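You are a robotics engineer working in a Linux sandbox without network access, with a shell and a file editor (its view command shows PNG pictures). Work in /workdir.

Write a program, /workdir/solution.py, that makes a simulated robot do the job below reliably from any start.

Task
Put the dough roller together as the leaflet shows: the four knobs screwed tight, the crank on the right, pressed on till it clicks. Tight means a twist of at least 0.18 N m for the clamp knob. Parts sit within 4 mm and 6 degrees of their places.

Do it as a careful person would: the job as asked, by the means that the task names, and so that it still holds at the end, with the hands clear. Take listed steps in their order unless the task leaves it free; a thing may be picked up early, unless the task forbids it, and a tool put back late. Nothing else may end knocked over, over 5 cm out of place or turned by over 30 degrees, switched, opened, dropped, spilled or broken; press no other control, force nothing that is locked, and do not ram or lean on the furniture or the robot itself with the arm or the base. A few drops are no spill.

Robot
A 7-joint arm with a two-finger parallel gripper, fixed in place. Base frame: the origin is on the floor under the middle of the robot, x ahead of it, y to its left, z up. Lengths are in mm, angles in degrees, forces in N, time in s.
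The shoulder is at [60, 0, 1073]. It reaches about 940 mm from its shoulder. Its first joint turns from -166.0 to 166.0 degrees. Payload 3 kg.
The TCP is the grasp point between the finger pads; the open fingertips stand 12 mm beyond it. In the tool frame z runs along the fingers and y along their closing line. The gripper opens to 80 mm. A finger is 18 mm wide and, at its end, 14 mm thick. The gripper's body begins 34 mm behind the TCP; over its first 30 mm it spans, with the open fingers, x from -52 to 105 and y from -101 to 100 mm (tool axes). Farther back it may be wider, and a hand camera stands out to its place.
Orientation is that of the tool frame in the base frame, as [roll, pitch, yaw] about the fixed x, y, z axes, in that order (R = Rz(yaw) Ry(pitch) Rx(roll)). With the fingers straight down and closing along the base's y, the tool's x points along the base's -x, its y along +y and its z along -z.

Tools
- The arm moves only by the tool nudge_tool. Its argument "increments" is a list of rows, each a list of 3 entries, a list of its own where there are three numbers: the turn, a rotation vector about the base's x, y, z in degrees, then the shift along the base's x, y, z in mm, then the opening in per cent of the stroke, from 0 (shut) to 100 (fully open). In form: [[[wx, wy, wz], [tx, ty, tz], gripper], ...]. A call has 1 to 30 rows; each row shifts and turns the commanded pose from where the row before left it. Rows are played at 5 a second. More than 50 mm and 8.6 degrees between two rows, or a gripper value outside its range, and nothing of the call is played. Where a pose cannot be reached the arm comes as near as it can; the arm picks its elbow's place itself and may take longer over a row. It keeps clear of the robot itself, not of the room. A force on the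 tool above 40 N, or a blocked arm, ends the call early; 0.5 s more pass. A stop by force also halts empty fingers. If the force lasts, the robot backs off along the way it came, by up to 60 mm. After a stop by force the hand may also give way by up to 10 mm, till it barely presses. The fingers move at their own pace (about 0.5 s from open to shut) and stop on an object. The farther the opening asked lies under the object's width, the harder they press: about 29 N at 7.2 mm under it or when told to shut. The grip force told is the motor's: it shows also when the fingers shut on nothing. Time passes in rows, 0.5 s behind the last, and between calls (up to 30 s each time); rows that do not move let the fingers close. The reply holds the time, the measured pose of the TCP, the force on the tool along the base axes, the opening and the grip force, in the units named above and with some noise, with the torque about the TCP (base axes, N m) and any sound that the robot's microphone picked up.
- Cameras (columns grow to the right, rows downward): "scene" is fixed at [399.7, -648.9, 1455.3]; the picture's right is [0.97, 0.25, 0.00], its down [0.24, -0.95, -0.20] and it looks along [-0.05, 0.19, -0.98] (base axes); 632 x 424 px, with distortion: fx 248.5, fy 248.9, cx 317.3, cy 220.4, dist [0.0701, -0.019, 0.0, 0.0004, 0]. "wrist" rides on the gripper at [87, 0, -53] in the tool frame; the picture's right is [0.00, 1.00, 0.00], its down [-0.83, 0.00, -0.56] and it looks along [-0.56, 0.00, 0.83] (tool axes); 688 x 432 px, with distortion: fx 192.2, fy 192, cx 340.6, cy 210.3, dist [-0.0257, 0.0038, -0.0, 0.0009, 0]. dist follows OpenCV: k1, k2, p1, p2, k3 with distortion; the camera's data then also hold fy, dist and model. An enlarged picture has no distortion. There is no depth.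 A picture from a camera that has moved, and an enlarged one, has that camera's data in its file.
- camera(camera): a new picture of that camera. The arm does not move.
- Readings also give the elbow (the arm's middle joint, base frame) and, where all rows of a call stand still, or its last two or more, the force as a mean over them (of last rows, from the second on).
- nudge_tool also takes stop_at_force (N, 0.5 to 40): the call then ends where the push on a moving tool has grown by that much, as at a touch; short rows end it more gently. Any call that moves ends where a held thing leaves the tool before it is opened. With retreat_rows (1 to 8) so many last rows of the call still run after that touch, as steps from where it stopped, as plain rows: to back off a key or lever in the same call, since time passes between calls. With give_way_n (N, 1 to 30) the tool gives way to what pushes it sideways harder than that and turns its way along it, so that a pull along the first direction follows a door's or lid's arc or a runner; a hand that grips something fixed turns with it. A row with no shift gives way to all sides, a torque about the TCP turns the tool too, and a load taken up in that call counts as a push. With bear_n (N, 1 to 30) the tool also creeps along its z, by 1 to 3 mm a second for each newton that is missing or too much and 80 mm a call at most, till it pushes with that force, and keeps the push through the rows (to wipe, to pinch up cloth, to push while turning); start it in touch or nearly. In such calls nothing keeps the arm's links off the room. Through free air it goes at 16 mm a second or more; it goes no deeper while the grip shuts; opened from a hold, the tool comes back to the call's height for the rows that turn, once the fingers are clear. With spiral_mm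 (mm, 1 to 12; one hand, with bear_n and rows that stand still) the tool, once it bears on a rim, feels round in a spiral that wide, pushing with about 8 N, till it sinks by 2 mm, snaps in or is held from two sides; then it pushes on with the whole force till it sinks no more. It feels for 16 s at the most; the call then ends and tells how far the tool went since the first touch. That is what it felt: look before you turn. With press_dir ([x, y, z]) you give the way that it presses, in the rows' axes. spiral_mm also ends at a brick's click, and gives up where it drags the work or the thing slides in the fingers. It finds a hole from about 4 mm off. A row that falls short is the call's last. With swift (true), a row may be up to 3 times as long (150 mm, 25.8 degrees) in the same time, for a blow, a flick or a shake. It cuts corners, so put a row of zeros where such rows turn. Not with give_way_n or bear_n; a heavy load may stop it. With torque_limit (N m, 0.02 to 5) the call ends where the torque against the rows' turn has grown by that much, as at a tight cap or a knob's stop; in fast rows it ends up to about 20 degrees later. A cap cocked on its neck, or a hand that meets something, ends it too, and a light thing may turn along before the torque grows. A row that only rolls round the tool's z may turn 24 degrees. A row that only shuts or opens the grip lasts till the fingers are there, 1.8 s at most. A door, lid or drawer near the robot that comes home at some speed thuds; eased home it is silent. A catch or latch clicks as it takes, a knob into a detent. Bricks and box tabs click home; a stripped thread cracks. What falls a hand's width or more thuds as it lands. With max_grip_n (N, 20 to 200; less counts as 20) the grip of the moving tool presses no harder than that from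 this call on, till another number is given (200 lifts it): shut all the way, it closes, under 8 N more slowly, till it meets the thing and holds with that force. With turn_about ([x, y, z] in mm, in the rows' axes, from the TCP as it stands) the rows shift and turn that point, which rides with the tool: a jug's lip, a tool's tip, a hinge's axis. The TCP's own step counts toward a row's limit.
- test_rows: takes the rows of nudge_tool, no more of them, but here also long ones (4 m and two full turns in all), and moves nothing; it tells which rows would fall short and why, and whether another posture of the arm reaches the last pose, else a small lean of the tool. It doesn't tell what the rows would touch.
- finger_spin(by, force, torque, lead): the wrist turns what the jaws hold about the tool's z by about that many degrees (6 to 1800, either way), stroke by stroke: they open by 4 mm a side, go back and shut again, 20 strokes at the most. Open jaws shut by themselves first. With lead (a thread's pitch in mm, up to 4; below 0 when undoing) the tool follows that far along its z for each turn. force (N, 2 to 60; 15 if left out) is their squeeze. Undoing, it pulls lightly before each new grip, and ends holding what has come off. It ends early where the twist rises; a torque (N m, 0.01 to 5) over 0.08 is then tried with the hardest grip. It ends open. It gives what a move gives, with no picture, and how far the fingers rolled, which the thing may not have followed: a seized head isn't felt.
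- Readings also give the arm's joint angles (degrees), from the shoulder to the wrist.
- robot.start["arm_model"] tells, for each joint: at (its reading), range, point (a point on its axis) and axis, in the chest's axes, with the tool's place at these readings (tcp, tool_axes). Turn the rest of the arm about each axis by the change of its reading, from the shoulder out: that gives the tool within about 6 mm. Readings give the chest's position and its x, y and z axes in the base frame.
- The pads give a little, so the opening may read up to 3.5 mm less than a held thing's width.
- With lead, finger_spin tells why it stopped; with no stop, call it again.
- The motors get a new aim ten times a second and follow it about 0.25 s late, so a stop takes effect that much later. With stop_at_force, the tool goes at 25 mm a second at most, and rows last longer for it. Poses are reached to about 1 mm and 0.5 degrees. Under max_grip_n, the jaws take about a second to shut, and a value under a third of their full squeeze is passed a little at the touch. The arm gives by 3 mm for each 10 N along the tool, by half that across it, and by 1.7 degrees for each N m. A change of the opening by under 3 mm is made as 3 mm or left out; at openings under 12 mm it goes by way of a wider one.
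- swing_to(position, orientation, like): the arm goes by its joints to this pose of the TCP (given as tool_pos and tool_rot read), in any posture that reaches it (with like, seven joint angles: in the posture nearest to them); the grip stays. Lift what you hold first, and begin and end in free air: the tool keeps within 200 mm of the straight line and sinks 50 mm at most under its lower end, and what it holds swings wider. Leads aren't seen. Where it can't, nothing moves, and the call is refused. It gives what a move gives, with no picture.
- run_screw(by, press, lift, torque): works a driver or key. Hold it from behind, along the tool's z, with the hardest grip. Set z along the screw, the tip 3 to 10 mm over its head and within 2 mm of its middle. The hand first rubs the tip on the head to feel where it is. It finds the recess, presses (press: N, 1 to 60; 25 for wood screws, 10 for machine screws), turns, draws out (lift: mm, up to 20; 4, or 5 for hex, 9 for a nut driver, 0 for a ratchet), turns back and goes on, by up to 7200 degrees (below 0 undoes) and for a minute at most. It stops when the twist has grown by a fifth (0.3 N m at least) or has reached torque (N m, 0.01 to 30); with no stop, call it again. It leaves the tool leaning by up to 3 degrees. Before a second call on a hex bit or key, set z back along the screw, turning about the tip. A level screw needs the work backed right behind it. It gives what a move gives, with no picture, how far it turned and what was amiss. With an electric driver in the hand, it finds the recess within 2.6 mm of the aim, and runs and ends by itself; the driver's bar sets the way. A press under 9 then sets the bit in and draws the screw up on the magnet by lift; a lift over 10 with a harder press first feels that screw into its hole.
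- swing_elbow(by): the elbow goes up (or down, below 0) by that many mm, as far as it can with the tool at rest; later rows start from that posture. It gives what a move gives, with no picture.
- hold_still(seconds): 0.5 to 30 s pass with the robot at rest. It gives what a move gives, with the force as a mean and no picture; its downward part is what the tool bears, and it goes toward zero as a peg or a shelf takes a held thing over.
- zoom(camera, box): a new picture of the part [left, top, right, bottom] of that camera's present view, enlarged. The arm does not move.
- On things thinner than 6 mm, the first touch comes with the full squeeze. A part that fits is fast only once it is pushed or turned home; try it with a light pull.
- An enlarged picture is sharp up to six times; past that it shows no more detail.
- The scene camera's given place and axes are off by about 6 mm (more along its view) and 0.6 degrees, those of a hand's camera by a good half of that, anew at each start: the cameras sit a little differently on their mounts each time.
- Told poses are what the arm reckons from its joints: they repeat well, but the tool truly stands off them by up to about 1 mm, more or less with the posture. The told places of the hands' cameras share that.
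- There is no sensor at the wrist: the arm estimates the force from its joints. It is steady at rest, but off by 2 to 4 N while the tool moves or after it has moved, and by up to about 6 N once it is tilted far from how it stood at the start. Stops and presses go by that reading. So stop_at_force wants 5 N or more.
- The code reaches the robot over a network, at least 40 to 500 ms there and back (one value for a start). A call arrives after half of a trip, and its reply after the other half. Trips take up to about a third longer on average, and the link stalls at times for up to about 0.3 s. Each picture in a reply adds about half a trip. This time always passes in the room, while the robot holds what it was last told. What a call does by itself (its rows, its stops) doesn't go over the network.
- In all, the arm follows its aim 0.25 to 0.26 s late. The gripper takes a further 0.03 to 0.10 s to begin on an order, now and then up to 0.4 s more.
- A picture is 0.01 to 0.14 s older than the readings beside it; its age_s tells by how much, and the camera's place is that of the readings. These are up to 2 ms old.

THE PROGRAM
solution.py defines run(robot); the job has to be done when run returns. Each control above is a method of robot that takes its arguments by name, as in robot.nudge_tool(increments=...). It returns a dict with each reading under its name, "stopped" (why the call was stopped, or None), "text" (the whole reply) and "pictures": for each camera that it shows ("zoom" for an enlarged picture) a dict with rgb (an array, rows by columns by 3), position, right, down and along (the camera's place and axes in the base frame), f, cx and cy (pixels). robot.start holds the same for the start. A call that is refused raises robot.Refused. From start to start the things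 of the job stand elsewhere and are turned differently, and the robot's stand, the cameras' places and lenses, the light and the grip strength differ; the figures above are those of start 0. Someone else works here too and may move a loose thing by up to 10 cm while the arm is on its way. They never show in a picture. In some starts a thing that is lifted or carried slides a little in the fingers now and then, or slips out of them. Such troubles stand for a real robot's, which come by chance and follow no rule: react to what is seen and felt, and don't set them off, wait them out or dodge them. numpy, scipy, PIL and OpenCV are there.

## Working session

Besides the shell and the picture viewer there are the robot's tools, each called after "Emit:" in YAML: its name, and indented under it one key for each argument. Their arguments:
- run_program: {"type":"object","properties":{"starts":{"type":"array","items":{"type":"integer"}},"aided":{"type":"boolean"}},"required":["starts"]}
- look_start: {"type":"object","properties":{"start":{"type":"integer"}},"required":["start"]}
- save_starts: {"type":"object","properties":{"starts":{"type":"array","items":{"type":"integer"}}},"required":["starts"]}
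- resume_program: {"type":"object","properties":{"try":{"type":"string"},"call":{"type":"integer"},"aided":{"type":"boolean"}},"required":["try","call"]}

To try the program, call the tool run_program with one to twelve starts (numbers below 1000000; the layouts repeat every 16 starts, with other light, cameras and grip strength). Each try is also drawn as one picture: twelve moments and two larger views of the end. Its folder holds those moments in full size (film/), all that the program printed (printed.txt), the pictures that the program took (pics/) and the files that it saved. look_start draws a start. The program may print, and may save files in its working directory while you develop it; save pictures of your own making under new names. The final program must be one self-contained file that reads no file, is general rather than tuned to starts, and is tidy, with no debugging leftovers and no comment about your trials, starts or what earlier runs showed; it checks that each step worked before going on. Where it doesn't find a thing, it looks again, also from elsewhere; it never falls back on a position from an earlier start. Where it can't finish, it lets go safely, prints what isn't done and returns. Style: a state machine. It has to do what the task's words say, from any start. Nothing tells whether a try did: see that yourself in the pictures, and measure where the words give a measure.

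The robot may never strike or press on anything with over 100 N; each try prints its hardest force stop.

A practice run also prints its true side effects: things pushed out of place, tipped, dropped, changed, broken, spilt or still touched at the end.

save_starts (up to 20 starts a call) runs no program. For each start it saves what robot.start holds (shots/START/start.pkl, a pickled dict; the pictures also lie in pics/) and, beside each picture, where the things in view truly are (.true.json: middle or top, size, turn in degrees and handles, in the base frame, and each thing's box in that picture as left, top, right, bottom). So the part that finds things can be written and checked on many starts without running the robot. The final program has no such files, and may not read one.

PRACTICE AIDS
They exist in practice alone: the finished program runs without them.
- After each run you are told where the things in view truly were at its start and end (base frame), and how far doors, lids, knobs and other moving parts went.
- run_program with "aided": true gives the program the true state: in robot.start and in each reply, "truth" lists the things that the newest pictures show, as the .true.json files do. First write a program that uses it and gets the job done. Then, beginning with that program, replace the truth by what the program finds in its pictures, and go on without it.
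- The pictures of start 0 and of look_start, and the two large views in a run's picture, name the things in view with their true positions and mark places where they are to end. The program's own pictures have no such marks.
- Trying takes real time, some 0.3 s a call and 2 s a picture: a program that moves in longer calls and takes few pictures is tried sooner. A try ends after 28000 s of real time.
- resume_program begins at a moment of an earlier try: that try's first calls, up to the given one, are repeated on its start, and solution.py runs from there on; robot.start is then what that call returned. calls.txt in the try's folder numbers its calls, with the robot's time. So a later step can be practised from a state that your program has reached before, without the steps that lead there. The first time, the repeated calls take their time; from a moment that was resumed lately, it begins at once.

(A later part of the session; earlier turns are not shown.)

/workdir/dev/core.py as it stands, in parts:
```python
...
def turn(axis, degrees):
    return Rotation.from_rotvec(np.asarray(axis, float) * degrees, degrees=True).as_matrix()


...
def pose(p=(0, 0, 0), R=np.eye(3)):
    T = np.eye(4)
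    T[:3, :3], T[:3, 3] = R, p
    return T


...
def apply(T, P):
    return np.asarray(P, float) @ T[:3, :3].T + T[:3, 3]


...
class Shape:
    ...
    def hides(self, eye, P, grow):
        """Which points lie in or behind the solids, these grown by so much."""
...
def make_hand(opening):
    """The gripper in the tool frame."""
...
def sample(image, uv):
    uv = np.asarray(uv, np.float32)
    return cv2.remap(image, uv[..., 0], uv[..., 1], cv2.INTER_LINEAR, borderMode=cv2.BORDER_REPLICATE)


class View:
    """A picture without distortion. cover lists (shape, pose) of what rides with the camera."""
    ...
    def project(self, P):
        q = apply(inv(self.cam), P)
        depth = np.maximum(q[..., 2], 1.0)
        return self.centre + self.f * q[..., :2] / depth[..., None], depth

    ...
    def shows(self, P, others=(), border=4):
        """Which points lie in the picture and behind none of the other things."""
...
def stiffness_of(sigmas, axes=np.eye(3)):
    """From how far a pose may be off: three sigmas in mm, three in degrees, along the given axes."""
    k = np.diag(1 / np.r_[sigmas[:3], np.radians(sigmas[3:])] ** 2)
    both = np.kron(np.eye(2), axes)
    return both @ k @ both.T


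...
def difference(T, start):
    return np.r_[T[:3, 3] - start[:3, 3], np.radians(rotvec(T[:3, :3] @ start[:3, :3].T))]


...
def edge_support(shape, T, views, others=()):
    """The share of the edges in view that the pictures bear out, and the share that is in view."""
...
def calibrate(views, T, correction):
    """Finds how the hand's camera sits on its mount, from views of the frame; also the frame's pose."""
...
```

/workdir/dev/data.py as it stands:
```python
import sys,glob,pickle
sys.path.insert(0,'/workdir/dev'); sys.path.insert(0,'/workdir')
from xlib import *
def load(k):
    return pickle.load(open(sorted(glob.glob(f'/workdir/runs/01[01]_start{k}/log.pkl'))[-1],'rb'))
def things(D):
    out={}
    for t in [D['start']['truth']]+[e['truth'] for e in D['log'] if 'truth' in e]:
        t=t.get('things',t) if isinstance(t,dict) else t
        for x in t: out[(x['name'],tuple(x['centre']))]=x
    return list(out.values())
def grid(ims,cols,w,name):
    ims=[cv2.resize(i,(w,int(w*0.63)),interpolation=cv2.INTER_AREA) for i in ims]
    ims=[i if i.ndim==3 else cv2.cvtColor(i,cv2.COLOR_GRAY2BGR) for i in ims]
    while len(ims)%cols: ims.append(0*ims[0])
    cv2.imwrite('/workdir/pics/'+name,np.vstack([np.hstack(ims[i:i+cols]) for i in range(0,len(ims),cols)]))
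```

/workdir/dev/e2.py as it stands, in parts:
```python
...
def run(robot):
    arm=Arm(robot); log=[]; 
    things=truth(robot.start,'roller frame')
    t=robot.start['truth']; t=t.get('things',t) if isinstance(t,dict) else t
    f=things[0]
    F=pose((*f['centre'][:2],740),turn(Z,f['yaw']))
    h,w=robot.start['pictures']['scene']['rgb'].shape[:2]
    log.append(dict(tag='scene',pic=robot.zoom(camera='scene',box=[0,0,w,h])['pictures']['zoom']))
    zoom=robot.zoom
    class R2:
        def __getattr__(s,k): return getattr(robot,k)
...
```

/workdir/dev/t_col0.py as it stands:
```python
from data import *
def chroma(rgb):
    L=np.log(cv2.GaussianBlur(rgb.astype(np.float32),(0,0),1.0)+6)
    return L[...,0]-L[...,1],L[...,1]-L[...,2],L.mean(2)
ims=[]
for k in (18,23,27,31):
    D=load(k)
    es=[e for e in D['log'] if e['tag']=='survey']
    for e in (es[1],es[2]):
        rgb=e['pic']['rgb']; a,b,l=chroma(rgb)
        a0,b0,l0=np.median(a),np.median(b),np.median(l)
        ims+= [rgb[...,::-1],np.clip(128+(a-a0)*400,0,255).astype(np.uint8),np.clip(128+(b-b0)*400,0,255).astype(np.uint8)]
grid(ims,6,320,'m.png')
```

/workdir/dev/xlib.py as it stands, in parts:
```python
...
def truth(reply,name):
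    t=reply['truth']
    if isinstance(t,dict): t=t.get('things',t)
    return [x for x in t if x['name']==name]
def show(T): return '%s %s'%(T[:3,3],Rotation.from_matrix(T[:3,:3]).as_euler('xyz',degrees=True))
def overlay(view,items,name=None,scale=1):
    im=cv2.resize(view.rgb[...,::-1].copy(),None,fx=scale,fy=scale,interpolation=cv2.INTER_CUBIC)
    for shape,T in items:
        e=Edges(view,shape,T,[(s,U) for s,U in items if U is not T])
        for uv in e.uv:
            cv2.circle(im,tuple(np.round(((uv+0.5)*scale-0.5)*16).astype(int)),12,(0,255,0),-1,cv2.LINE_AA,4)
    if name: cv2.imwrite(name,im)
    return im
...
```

View /workdir/pics/m.png

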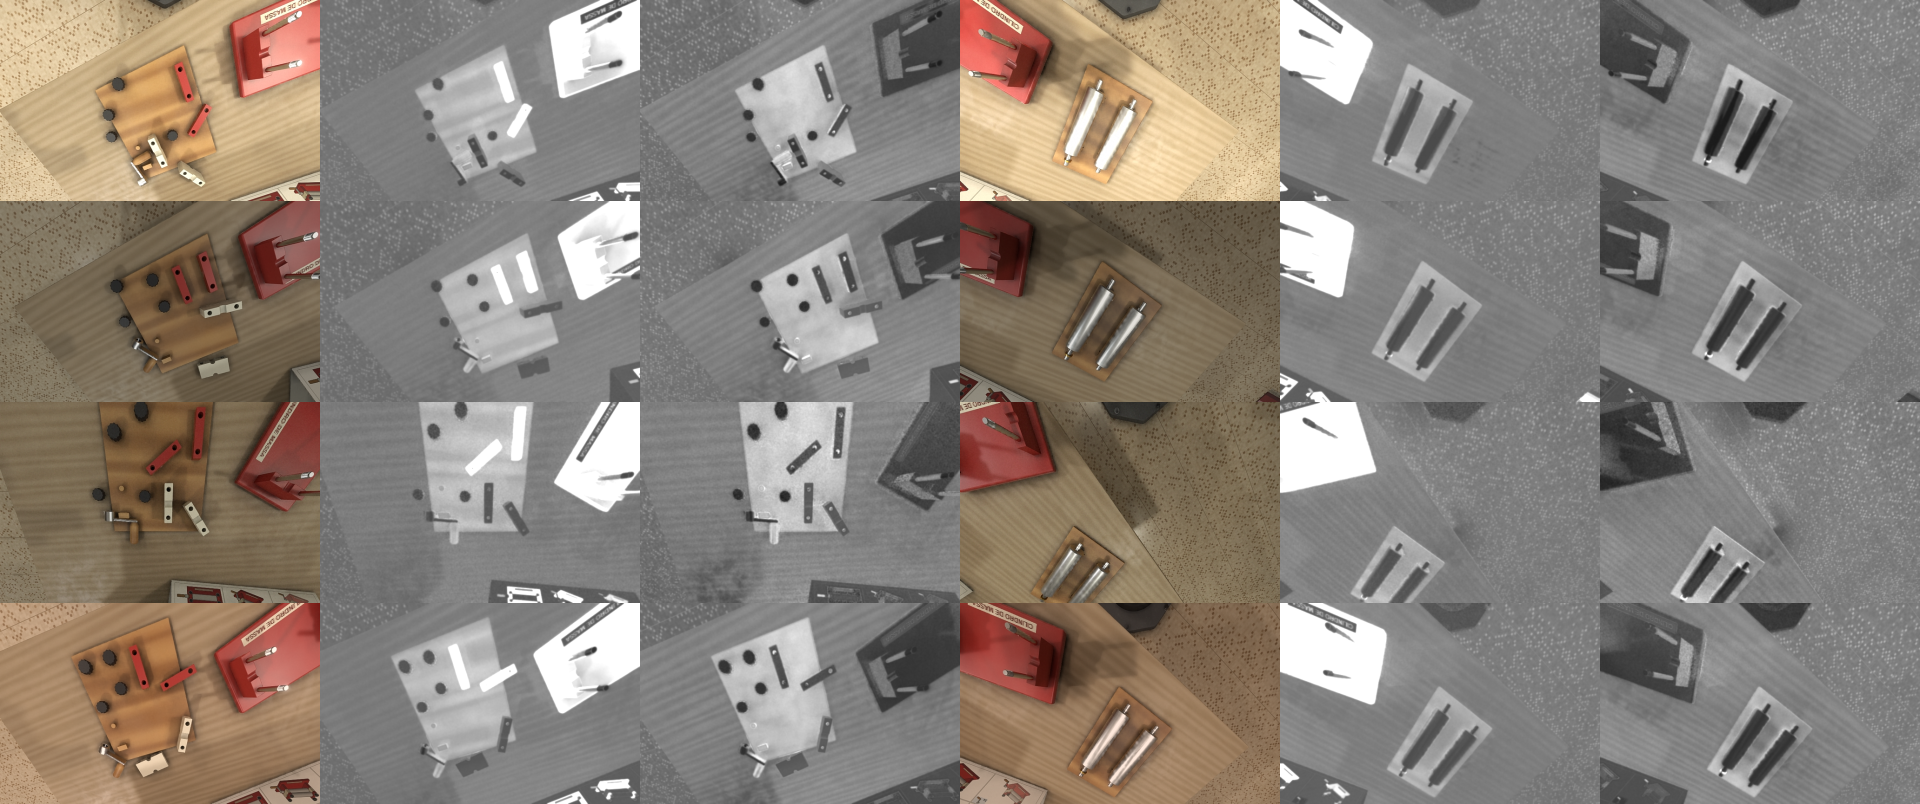

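```bash
cd /workdir && cat > dev/t_cal0.py <<'E'
from data import *
from t_col0 import chroma
def redmap(v):
    a,b,l=chroma(v.rgb); a-=np.median(a)*0+0.12; b-=0.25
    return np.clip((a-b-0.35)/0.15,-1,1).astype(np.float32)
def coarse(v,F):
    m=redmap(v); eye=apply(inv(F),v.eye); S=FRAME.skin; S=S[(S[:,6]>=0)&(((eye-S[:,:3])*S[:,3:6]).sum(1)>0)]; S=S[~FRAME.hides(eye,S[:,:3],-0.5)]
    look=eye-S[:,:3]; w=(look*S[:,3:6]).sum(1)/np.linalg.norm(look,axis=1)*np.where(S[:,6]==RED,1,-0.3)
    P=apply(F,S[:,:3]); best=(-1e9,)
    for d in itertools.product(np.arange(-15,16,3.),repeat=3):
        uv,z=v.project(P+v.cam[:3,:3]@d); s=(sample(m,uv[None])[0]*w/z**2).sum()
        if s>best[0]: best=(s,d)
    return -np.array(best[1])
out={}
for k in range(16,32):
    D=load(k); f=truth(D['start'],'roller frame')[0]
    F=pose((*f['centre'][:2],740),turn(Z,f['yaw']))
    V=[View(e['pic'],tool=e['told'],cover=[(make_hand(80),e['told'])]) for e in D['log'] if e['tag']=='calib']
    ds=np.array([coarse(v,F) for v in V])
    F2,C=calibrate(V,F,pose(np.median(ds,axis=0)))
    res=[difference(fit(FRAME,F2,[v],stiffness_of((5,5,5,.01,.01,2)),reaches=(2,1,1)),F2)[:3] for v in V]
    print(k,np.median(ds,axis=0),show(C),difference(F2,F)[:3],'%.2f'%np.degrees(difference(F2,F)[5]),'scatter',np.std(res,axis=0),np.array([edge_support(FRAME,F2,[v])[0] for v in V]))
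    out[k]=(F2,C)
pickle.dump(out,open('/workdir/dev/cal.pkl','wb'))
E
sed -i 's/^ims=\[\]/if __name__!="__main__": ks=()\nelse: ks=(18,23,27,31)\nims=[]/; s/for k in (18,23,27,31)/for k in ks/; s/^grid/if ims: grid/' dev/t_col0.py; time python3 dev/t_cal0.py
```

```text
16 [0. 0. 9.] [0.39 0.57 7.84] [-0.2  -0.14  0.43] [ 0.48  0.23 -0.1 ] -0.21 scatter [0.08 0.16 0.17] [0.9  0.84 0.8  0.85 0.91]
17 [ 4.5 -1.5  6. ] [ 0.64  0.15 -0.02] [-0.26  0.55  0.11] [-0.34  1.02  0.51] 0.34 scatter [0.1  0.08 0.28] [0.91 0.86 0.83 0.91]
18 [0. 0. 3.] [-0.85 -0.62  0.26] [-0.16  0.45 -0.14] [-0.17 -0.78  0.1 ] 0.37 scatter [0.2  0.11 0.18] [0.94 0.89 0.9  0.86 0.93]
19 [ 0.  0. 12.] [-0.29 -0.26  5.38] [-0.15 -0.25  0.17] [ 0.55 -0.61 -0.02] 0.07 scatter [0.1  0.04 0.26] [0.94 0.91 0.84 0.86 0.94]
20 [0. 3. 9.] [-0.78  3.98  3.75] [-0.08  0.13  0.18] [-0.28  0.26  0.28] 0.04 scatter [0.15 0.1  0.31] [0.93 0.86 0.88 0.87 0.94]
21 [0. 3. 3.] [ 0.04  4.79 -1.63] [-0.08 -0.03 -0.  ] [-0.37  0.44  0.25] 0.58 scatter [0.02 0.12 0.32] [0.95 0.89 0.89 0.86 0.94]
22 [3. 0. 3.] [ 1.85  0.79 -3.81] [-0.29  0.09  0.2 ] [ 0.44 -0.38  0.62] -1.06 scatter [0.26 0.28 0.38] [0.77 0.86 0.81 0.8  0.91]
23 [ 6. -3.  6.] [ 3.46 -0.27  1.87] [-0.19  0.44  0.09] [0.26 0.03 0.27] 0.38 scatter [0.11 0.14 0.16] [0.92 0.9  0.82 0.88 0.91]
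24 [-3.  0.  3.] [-4.08  0.43 -0.73] [-0.18  0.63 -0.76] [0.85 1.   0.46] 1.74 scatter [0.18 0.31 0.31] [0.77 0.85 0.8  0.84 0.72]
25 [0. 0. 9.] [-0.93  1.31  5.55] [-0.24  0.18 -0.08] [-0.39 -0.08  0.19] -0.69 scatter [0.09 0.11 0.18] [0.9  0.85 0.87 0.85 0.9 ]
26 [-3. -3.  0.] [-0.55 -1.36 -4.4 ] [ 0.03 -0.31  0.11] [ 0.02 -0.99  0.35] -0.35 scatter [0.07 0.06 0.23] [0.94 0.82 0.85 0.86 0.94]
27 [-3. -3.  3.] [-0.16  0.46 -2.  ] [-0.08 -0.42 -0.19] [-0.44  1.43  0.32] -0.75 scatter [0.25 0.12 0.24] [0.87 0.85 0.84 0.84 0.92]
28 [-3.  0.  0.] [-2.77 -1.49 -1.51] [-0.46  0.3  -0.13] [-0.45  0.38 -0.12] -0.66 scatter [0.15 0.08 0.16] [0.91 0.85 0.88 0.84 0.92]
29 [ 3. -3.  9.] [ 3.27 -0.54 -0.28] [-0.25 -0.07  0.1 ] [ 0.32 -0.25  1.07] -0.41 scatter [0.15 0.1  0.26] [0.9  0.84 0.81 0.84 0.9 ]
30 [-3. -3.  3.] [ 0.63 -1.17 -2.75] [ 0.08 -0.26 -0.29] [ 0.28  0.51 -0.39] 0.10 scatter [0.09 0.05 0.23] [0.93 0.86 0.88 0.89 0.93]
31 [ 0. -3. -3.] [ 1.64 -1.6  -5.1 ] [-0.02 -0.21 -0.43] [-0.63 -0.05  0.38] -0.14 scatter [0.22 0.17 0.16] [0.93 0.88 0.84 0.83 0.94]
real	0m13.045s
user	0m13.065s
sys	0m0.205s
```

```bash
cd /workdir && cat > dev/t_cal1.py <<'E'
from data import *
cal=pickle.load(open('/workdir/dev/cal.pkl','rb'))
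ims=[]
for k in (22,24,27):
    D=load(k); f=truth(D['start'],'roller frame')[0]
    F=pose((*f['centre'][:2],740),turn(Z,f['yaw']))
    V=[View(e['pic'],tool=e['told'],cover=[(make_hand(80),e['told'])]) for e in D['log'] if e['tag']=='calib']
    F2,C=cal[k]
    for it in range(4):
        F2,C=calibrate(V,F2,C)
        print(k,show(C),difference(F2,F)[:3],'%.2f'%np.degrees(difference(F2,F)[5]),np.array([edge_support(FRAME,F2,[v])[0] for v in V]))
    res=[difference(fit(FRAME,F2,[v],stiffness_of((5,5,5,.01,.01,2)),reaches=(2,1,1)),F2)*(1,1,1,57,57,57) for v in V]; print(np.array(res)[:,[0,1,2,5]].T)
    if k==24: ims+=[overlay(v,[(FRAME,F2)]) for v in V]
grid(ims,3,640,'m.png')
E
python3 dev/t_cal1.py
```

```text
22 [ 1.85  0.78 -3.81] [-0.29  0.09  0.2 ] [ 0.44 -0.38  0.61] -1.07 [0.77 0.86 0.81 0.8  0.91]
22 [ 1.87  0.79 -3.81] [-0.29  0.08  0.21] [ 0.44 -0.38  0.62] -1.07 [0.77 0.86 0.81 0.8  0.91]
22 [ 1.86  0.79 -3.81] [-0.29  0.09  0.2 ] [ 0.44 -0.38  0.62] -1.07 [0.77 0.86 0.81 0.8  0.91]
22 [ 1.87  0.79 -3.81] [-0.29  0.08  0.2 ] [ 0.44 -0.38  0.62] -1.07 [0.77 0.86 0.81 0.8  0.91]
[[-0.36 -0.06 -0.25 -0.34  0.34]
 [ 0.58 -0.14 -0.18 -0.03 -0.03]
 [-0.29  0.15  0.03 -0.89  0.09]
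 [ 0.06  0.02 -0.12 -0.    0.06]]
24 [-4.09  0.44 -0.73] [-0.18  0.63 -0.76] [0.85 1.   0.46] 1.74 [0.77 0.85 0.81 0.85 0.72]
24 [-4.09  0.43 -0.74] [-0.18  0.63 -0.76] [0.85 1.   0.46] 1.74 [0.77 0.85 0.81 0.85 0.72]
24 [-4.09  0.43 -0.73] [-0.18  0.63 -0.76] [0.85 1.   0.46] 1.74 [0.77 0.85 0.8  0.85 0.72]
24 [-4.09  0.43 -0.74] [-0.18  0.63 -0.76] [0.85 1.   0.48] 1.74 [0.77 0.85 0.8  0.85 0.72]
[[ 0.1   0.15 -0.27  0.08  0.28]
 [ 0.4  -0.16 -0.09  0.11 -0.55]
 [ 0.14 -0.22  0.55 -0.35  0.1 ]
 [-0.14 -0.07  0.14  0.01 -0.15]]
27 [-0.16  0.46 -2.  ] [-0.08 -0.42 -0.19] [-0.44  1.43  0.32] -0.75 [0.87 0.85 0.84 0.84 0.92]
27 [-0.17  0.46 -2.01] [-0.08 -0.42 -0.19] [-0.44  1.43  0.32] -0.74 [0.87 0.85 0.84 0.84 0.92]
27 [-0.16  0.46 -2.01] [-0.08 -0.42 -0.19] [-0.44  1.43  0.32] -0.75 [0.87 0.85 0.84 0.84 0.92]
27 [-0.18  0.46 -2.01] [-0.08 -0.42 -0.2 ] [-0.44  1.43  0.32] -0.74 [0.87 0.85 0.84 0.84 0.92]
[[-0.03 -0.19  0.35 -0.34  0.21]
 [-0.12 -0.03 -0.11 -0.18  0.16]
 [-0.02  0.    0.46 -0.16  0.38]
 [-0.02  0.02 -0.04  0.03  0.05]]
```

```bash
cd /workdir && cat > dev/t_cal1.py <<'E'
from data import *
cal=pickle.load(open('/workdir/dev/cal.pkl','rb'))
for k in range(16,32):
    D=load(k); f=truth(D['start'],'roller frame')[0]
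    F=pose((*f['centre'][:2],740),turn(Z,f['yaw']))
    V=[View(e['pic'],tool=e['told'],cover=[(make_hand(80),e['told'])]) for e in D['log'] if e['tag'] in('calib','survey')]
    F2,C=cal[k]
    for it in range(2): F2,C=calibrate(V,F2,C)
    res=[difference(fit(FRAME,F2,[v],stiffness_of((5,5,5,.01,.01,2)),reaches=(2,1,1)),F2)[:3] for v in V[3:]]
    print(k,show(C),difference(F2,F)[:3],'%.2f'%np.degrees(difference(F2,F)[5]),np.std(res,axis=0),np.array([edge_support(FRAME,F2,[v])[0] for v in V]))
    cal[k]=F2,C
pickle.dump(cal,open('/workdir/dev/cal2.pkl','wb'))
E
python3 dev/t_cal1.py
```

```text
16 [0.56 0.5  7.88] [-0.21 -0.12  0.29] [ 0.49  0.23 -0.09] -0.04 [0.08 0.18 0.17] [0.87 0.84 0.76 0.9  0.84 0.8  0.85 0.91]
17 [ 0.88  0.37 -0.03] [-0.22  0.46  0.19] [-0.37  1.01  0.58] 0.23 [0.12 0.09 0.28] [0.89 0.84 0.77 0.9  0.86 0.83 0.91]
18 [-0.72 -0.51  0.33] [-0.12  0.38 -0.01] [-0.15 -0.78  0.03] 0.24 [0.23 0.11 0.2 ] [0.94 0.89 0.86 0.94 0.89 0.89 0.86 0.93]
19 [-0.25 -0.26  5.38] [-0.15 -0.29  0.26] [ 0.55 -0.6  -0.02] -0.04 [0.09 0.03 0.26] [0.89 0.83 0.85 0.94 0.91 0.85 0.85 0.94]
20 [-0.8   4.25  4.02] [0.02 0.06 0.38] [-0.22  0.27  0.2 ] -0.16 [0.24 0.09 0.35] [0.91 0.85 0.8  0.94 0.86 0.89 0.87 0.93]
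21 [ 0.01  4.99 -1.23] [ 0.02 -0.05  0.09] [-0.31  0.38  0.04] 0.49 [0.03 0.25 0.39] [0.92 0.84 0.81 0.95 0.89 0.89 0.85 0.93]
22 [ 1.78  0.46 -4.  ] [-0.4   0.33 -0.45] [ 0.49 -0.41  0.54] -0.34 [0.2  0.38 0.14] [0.85 0.82 0.81 0.72 0.8  0.84 0.84 0.92]
23 [ 3.62 -0.38  2.  ] [-0.2   0.36  0.21] [ 0.24 -0.01  0.22] 0.24 [0.13 0.14 0.18] [0.92 0.75 0.74 0.93 0.9  0.81 0.88 0.92]
24 [-0.87  0.53 -1.39] [-0.2  -0.33  0.13] [1.03 0.67 0.72] 0.43 [0.34 0.47 0.38] [0.88 0.85 0.8  0.71 0.86 0.71 0.73 0.88]
25 [-0.74  1.1   5.54] [-0.29  0.19 -0.24] [-0.33 -0.04  0.23] -0.52 [0.08 0.14 0.16] [0.89 0.86 0.78 0.9  0.83 0.86 0.84 0.9 ]
26 [-0.56 -1.5  -4.18] [ 0.03 -0.37  0.3 ] [ 0.05 -0.95  0.35] -0.52 [0.18 0.09 0.18] [0.92 0.71 0.73 0.94 0.82 0.84 0.86 0.93]
27 [ 0.05  0.95 -1.95] [ 0.01 -0.4  -0.41] [-0.51  1.41  0.37] -0.52 [0.28 0.14 0.34] [0.92 0.81 0.73 0.87 0.83 0.82 0.85 0.91]
28 [-2.78 -1.51 -1.56] [-0.48  0.35 -0.29] [-0.49  0.39 -0.05] -0.49 [0.14 0.06 0.14] [0.92 0.79 0.77 0.91 0.85 0.87 0.83 0.92]
29 [ 3.77 -0.2   0.36] [-0.09 -0.16  0.02] [ 0.29 -0.15  0.71] -0.41 [0.37 0.12 0.28] [0.89 0.7  0.76 0.9  0.82 0.8  0.8  0.89]
30 [ 0.95 -1.13 -2.76] [ 0.08 -0.35 -0.2 ] [ 0.29  0.5  -0.3 ] -0.01 [0.1  0.07 0.23] [0.92 0.87 0.81 0.94 0.86 0.88 0.88 0.93]
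31 [ 1.91 -1.55 -4.98] [ 0.01 -0.27 -0.44] [-0.64 -0.03  0.33] -0.16 [0.25 0.19 0.17] [0.93 0.87 0.83 0.93 0.88 0.84 0.82 0.94]
```

```bash
cd /workdir && python3 - <<'E'
import sys; sys.path.insert(0,'dev')
from data import *
L=pickle.load(open('runs/004_start6/log.pkl','rb'))
for e in L[12:17]: print(e['w'],e['pic']['f'])
grid([L[i]['pic']['rgb'][...,::-1] for i in (12,13,14,15)],2,688,'m.png')
E
```

```text
79.9 454.9
40.1 454.9
25.8 454.9
16.0 454.9
0.0 454.9
```

View /workdir/pics/m.png

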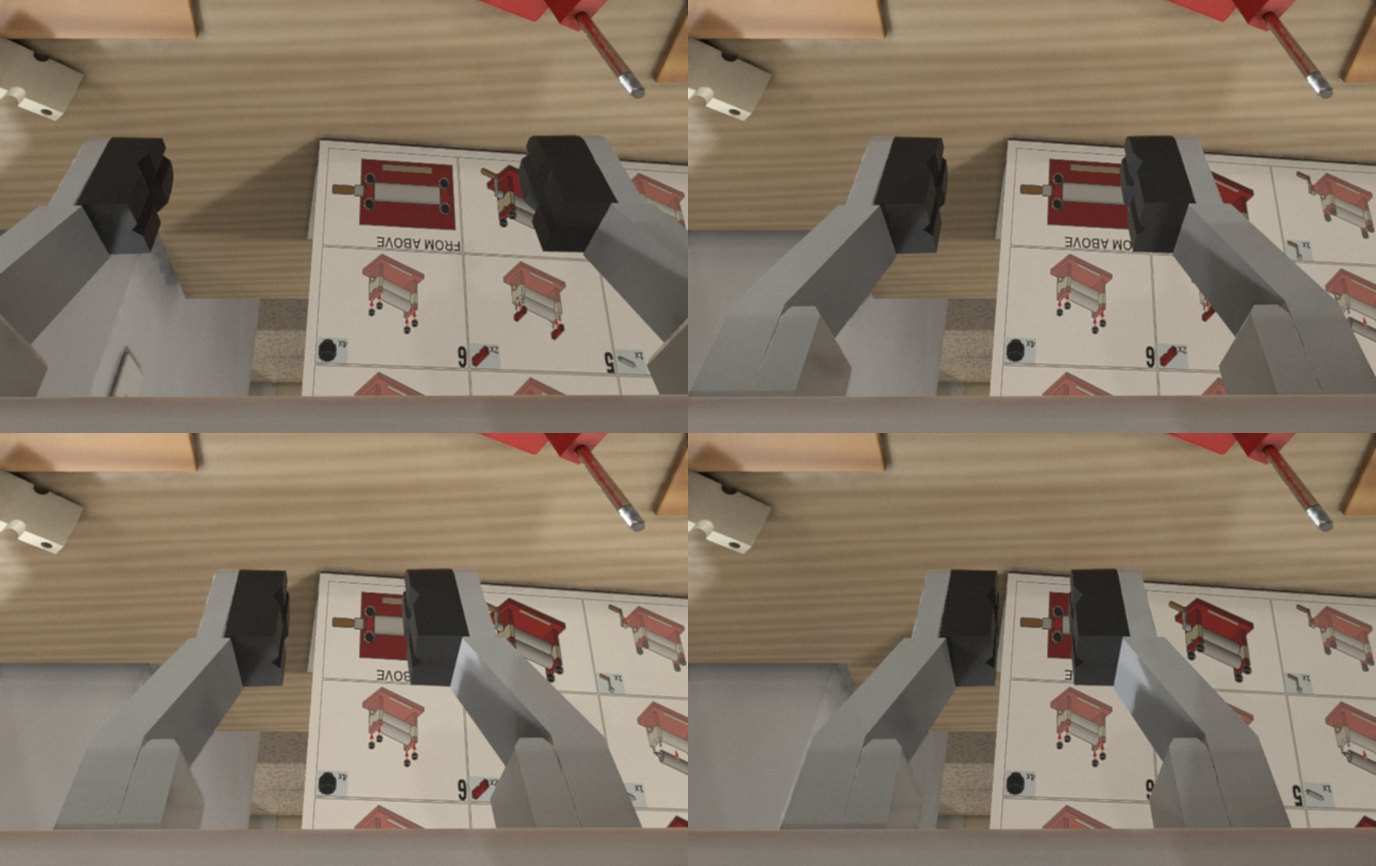

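```bash
cd /workdir && cat >> dev/data.py <<'E'
SH={'roller frame':FRAME,'drive roller':DRIVE,'plain roller':PLAIN,'tall bearing block':TALL,'top bearing block':TOP,'clamp knob':KNOB,'crank':CRANK,'parts board':BOARD}
def true_pose(x):
    """approximate; None where the truth does not tell"""
    n,c=x['name'],np.array(x['centre']); R=turn(Z,x['yaw'])
    if n=='roller frame' or n=='parts board': return pose((*c[:2],740),R)
    if n=='plain roller': return pose(c,turn(Z,x['yaw']+90))
    if n=='drive roller': R=turn(Z,x['yaw']+90); return pose(c-9*R[:,0],R)
    if x['tilt']==0 and n!='crank': return pose(c,R)
    if x['tilt']==0: return pose(c-R@(27,0,36),R)
E
cat > dev/t_col1.py <<'E'
from data import *
from t_col0 import chroma
cal=pickle.load(open('/workdir/dev/cal2.pkl','rb'))
allS={}
for k in range(16,32):
    D=load(k); F,C=cal[k]; rows=[]
    for e in D['log']:
        if e['tag']=='scene': continue
        v=View(e['pic'],C,e['told'],[(make_hand(80),e['told'])]); a,b,l=chroma(v.rgb); im=np.dstack([a,b,l])
        t=e['truth']; t=t.get('things',t) if isinstance(t,dict) else t
        items=[(SH[x['name']],true_pose(x)) for x in t if x['name'] in SH and true_pose(x) is not None]
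        # table: ring round the frame, behind it
        P=apply(F,[(x,y,0) for x in range(-100,101,10) for y in (-110,-100,100,110)]); P=P[v.shows(P,items)]
        tab=np.median(sample(im,v.project(P)[0][None])[0],axis=0) if len(P)>15 else None
        rows.append((e['tag'],tab,np.median(im.reshape(-1,3),axis=0),im,v,items))
    tabs=np.array([r[1] for r in rows if r[1] is not None and r[0] in('survey','calib')]); ref=np.median(tabs,axis=0)
    print(k,'table',ref,'sd',tabs.std(0),'picture medians l',np.array([r[2][2] for r in rows])[:20:2])
    for tag,tab,med,im,v,items in rows:
        for s,T in items:
            eye=apply(inv(T),v.eye); S=s.skin; look=eye-S[:,:3]; look/=np.linalg.norm(look,axis=1)[:,None]
            S=S[(S[:,6]>=0)&((look*S[:,3:6]).sum(1)>0.35)]; S=S[~s.hides(eye,S[:,:3],-0.5)]
            P=apply(T,S[:,:3]); ok=v.shows(P,[i for i in items if i[1] is not T])
            if ok.sum()<10: continue
            val=sample(im,v.project(P[ok])[0][None])[0]-ref
            up=(S[ok,3:6]@T[:3,:3].T)[:,2]>0.6
            for c in set(S[ok,6]):
                for u in (0,1): allS.setdefault((s.name,int(c),u),[]).append(val[(S[ok,6]==c)&(up==u)])
for key,vals in sorted(allS.items()):
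    V=np.vstack(vals)
    if len(V)>50: print(key,len(V),*[n+str(np.percentile(V[:,i],[5,20,50,80,95])) for i,n in enumerate('abl')])
E
python3 dev/t_col1.py
```

```text
16 table [0.15 0.26 4.88] sd [0.   0.   0.12] picture medians l [4.85 4.74 4.7  4.69 4.81 4.73 4.6  4.59 4.76 4.63]
17 table [0.16 0.25 4.95] sd [0.   0.   0.06] picture medians l [4.88 4.91 4.78 4.88 4.89 4.78 4.76 4.8  4.87 4.82]
18 table [0.14 0.26 5.22] sd [0.   0.01 0.03] picture medians l [5.14 5.18 5.17 5.23 5.25 5.16 5.17 5.14 4.85 4.95]
19 table [0.1  0.24 4.84] sd [0.   0.   0.05] picture medians l [4.77 4.77 4.8  4.65 4.89 4.67 4.81 4.64 4.75 4.55]
20 table [0.06 0.19 4.95] sd [0.   0.01 0.03] picture medians l [4.89 4.87 4.82 4.95 4.98 4.71 4.84 4.7  4.53 4.77]
21 table [0.11 0.2  4.99] sd [0.   0.01 0.05] picture medians l [4.84 4.82 4.97 4.9  4.97 4.89 4.88 4.82 4.81 4.89]
22 table [0.14 0.23 4.9 ] sd [0.   0.01 0.05] picture medians l [4.82 4.81 4.8  4.81 4.83 4.77 4.78 4.9  4.76 4.74]
23 table [0.13 0.22 4.67] sd [0.   0.01 0.03] picture medians l [4.57 4.58 4.6  4.59 4.64 4.5  4.64 4.53 4.5  4.39]
24 table [0.09 0.2  4.99] sd [0.   0.   0.05] picture medians l [4.92 4.94 4.89 4.81 4.93 4.81 4.79 4.72 4.82 4.7 ]
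25 table [0.15 0.24 4.69] sd [0.   0.   0.07] picture medians l [4.61 4.66 4.59 4.63 4.84 4.67 4.68 4.74 4.57 4.72]
26 table [0.14 0.24 4.92] sd [0.   0.01 0.03] picture medians l [4.8  4.78 4.82 4.91 4.86 4.84 4.83 4.78 4.64 4.42]
27 table [0.13 0.24 4.83] sd [0.   0.   0.05] picture medians l [4.72 4.7  4.7  4.73 4.75 4.69 4.73 4.61 4.67 4.7 ]
28 table [0.14 0.27 4.76] sd [0.01 0.01 0.05] picture medians l [4.68 4.66 4.6  4.64 4.72 4.56 4.63 4.7  4.67 4.62]
29 table [0.11 0.29 4.96] sd [0.   0.01 0.06] picture medians l [4.85 4.96 4.84 4.85 4.94 4.84 4.79 4.79 4.48 4.68]
30 table [0.11 0.2  4.92] sd [0.   0.01 0.04] picture medians l [4.84 4.86 4.78 4.82 4.9  4.8  4.82 4.73 4.77 4.77]
31 table [0.21 0.26 4.85] sd [0.   0.01 0.05] picture medians l [4.69 4.72 4.69 4.69 4.78 4.66 4.66 4.7  4.7  4.55]
('board', 4, 0) 907 a[0.11 0.14 0.16 0.2  0.23] b[0.11 0.16 0.21 0.25 0.29] l[-1.25 -0.97 -0.8  -0.68 -0.58]
('board', 4, 1) 37063 a[0.07 0.11 0.13 0.16 0.18] b[0.02 0.09 0.14 0.18 0.21] l[-0.67 -0.39 -0.22 -0.08  0.03]
('crank', 3, 0) 533 a[-0.01  0.09  0.16  0.2   0.22] b[-0.08  0.06  0.22  0.32  0.38] l[-1.03 -0.87 -0.63 -0.4  -0.16]
('crank', 3, 1) 2719 a[-0.16 -0.13 -0.11 -0.1  -0.03] b[-0.24 -0.22 -0.19 -0.16 -0.09] l[-0.43 -0.14  0.16  0.48  0.72]
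('crank', 4, 0) 995 a[0.01 0.15 0.19 0.22 0.24] b[-0.06  0.18  0.27  0.32  0.35] l[-0.9  -0.73 -0.6  -0.47 -0.24]
('crank', 4, 1) 575 a[0.07 0.11 0.14 0.17 0.2 ] b[0.04 0.1  0.15 0.21 0.27] l[-0.55 -0.32 -0.16 -0.02  0.06]
('drive roller', 3, 0) 6195 a[-0.09 -0.02  0.06  0.13  0.17] b[-0.18 -0.09  0.02  0.14  0.22] l[-0.82 -0.62 -0.45 -0.27  0.11]
('drive roller', 3, 1) 11970 a[-0.14 -0.12 -0.1  -0.08  0.01] b[-0.24 -0.2  -0.17 -0.15 -0.07] l[-0.42 -0.19  0.09  0.43  0.64]
('drive roller', 5, 0) 576 a[-0.03  0.06  0.19  0.26  0.35] b[-0.07  0.11  0.33  0.6   0.85] l[-1.24 -1.05 -0.74 -0.46 -0.11]
('drive roller', 5, 1) 241 a[-0.05  0.01  0.07  0.15  0.19] b[0.05 0.17 0.34 0.5  0.65] l[-0.83 -0.56 -0.2   0.1   0.33]
('frame', 0, 0) 7373 a[0.27 0.69 0.94 1.16 1.25] b[-0.08 -0.05 -0.01  0.04  0.07] l[-1.68 -1.43 -1.15 -0.94 -0.8 ]
('frame', 0, 1) 46270 a[0.28 0.48 0.69 0.79 0.88] b[-0.18 -0.16 -0.14 -0.12 -0.09] l[-1.02 -0.62 -0.42 -0.21  0.05]
('frame', 1, 1) 13618 a[-0.09 -0.07 -0.05 -0.02  0.05] b[-0.12 -0.11 -0.11 -0.1  -0.09] l[0.09 0.24 0.36 0.44 0.48]
('knob', 2, 0) 9401 a[-0.03  0.03  0.1   0.14  0.18] b[-0.12 -0.05  0.04  0.13  0.19] l[-1.84 -1.66 -1.49 -1.28 -0.96]
('knob', 2, 1) 58735 a[-0.14 -0.13 -0.11 -0.07  0.02] b[-0.23 -0.21 -0.2  -0.16 -0.04] l[-1.23 -0.94 -0.76 -0.6  -0.42]
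('plain roller', 3, 0) 5120 a[-0.11 -0.06  0.05  0.13  0.16] b[-0.18 -0.13 -0.    0.16  0.25] l[-0.78 -0.62 -0.45 -0.13  0.19]
('plain roller', 3, 1) 9288 a[-0.14 -0.12 -0.11 -0.09 -0.05] b[-0.24 -0.2  -0.18 -0.15 -0.1 ] l[-0.3  -0.1   0.2   0.52  0.65]
('tall block', 1, 0) 12298 a[-0.05 -0.03 -0.01  0.01  0.04] b[-0.04 -0.02 -0.01  0.01  0.04] l[-0.7  -0.46 -0.26 -0.1   0.04]
('tall block', 1, 1) 5330 a[-0.11 -0.1  -0.09 -0.09 -0.07] b[-0.13 -0.11 -0.1  -0.09 -0.08] l[0.22 0.32 0.41 0.46 0.53]
('top block', 0, 0) 5541 a[0.52 0.68 0.81 0.89 0.95] b[-0.02  0.04  0.13  0.21  0.26] l[-1.66 -1.4  -1.19 -1.02 -0.84]
('top block', 0, 1) 8178 a[0.32 0.58 0.71 0.79 0.85] b[-0.2  -0.15 -0.13 -0.11 -0.06] l[-0.63 -0.5  -0.41 -0.3  -0.03]
```

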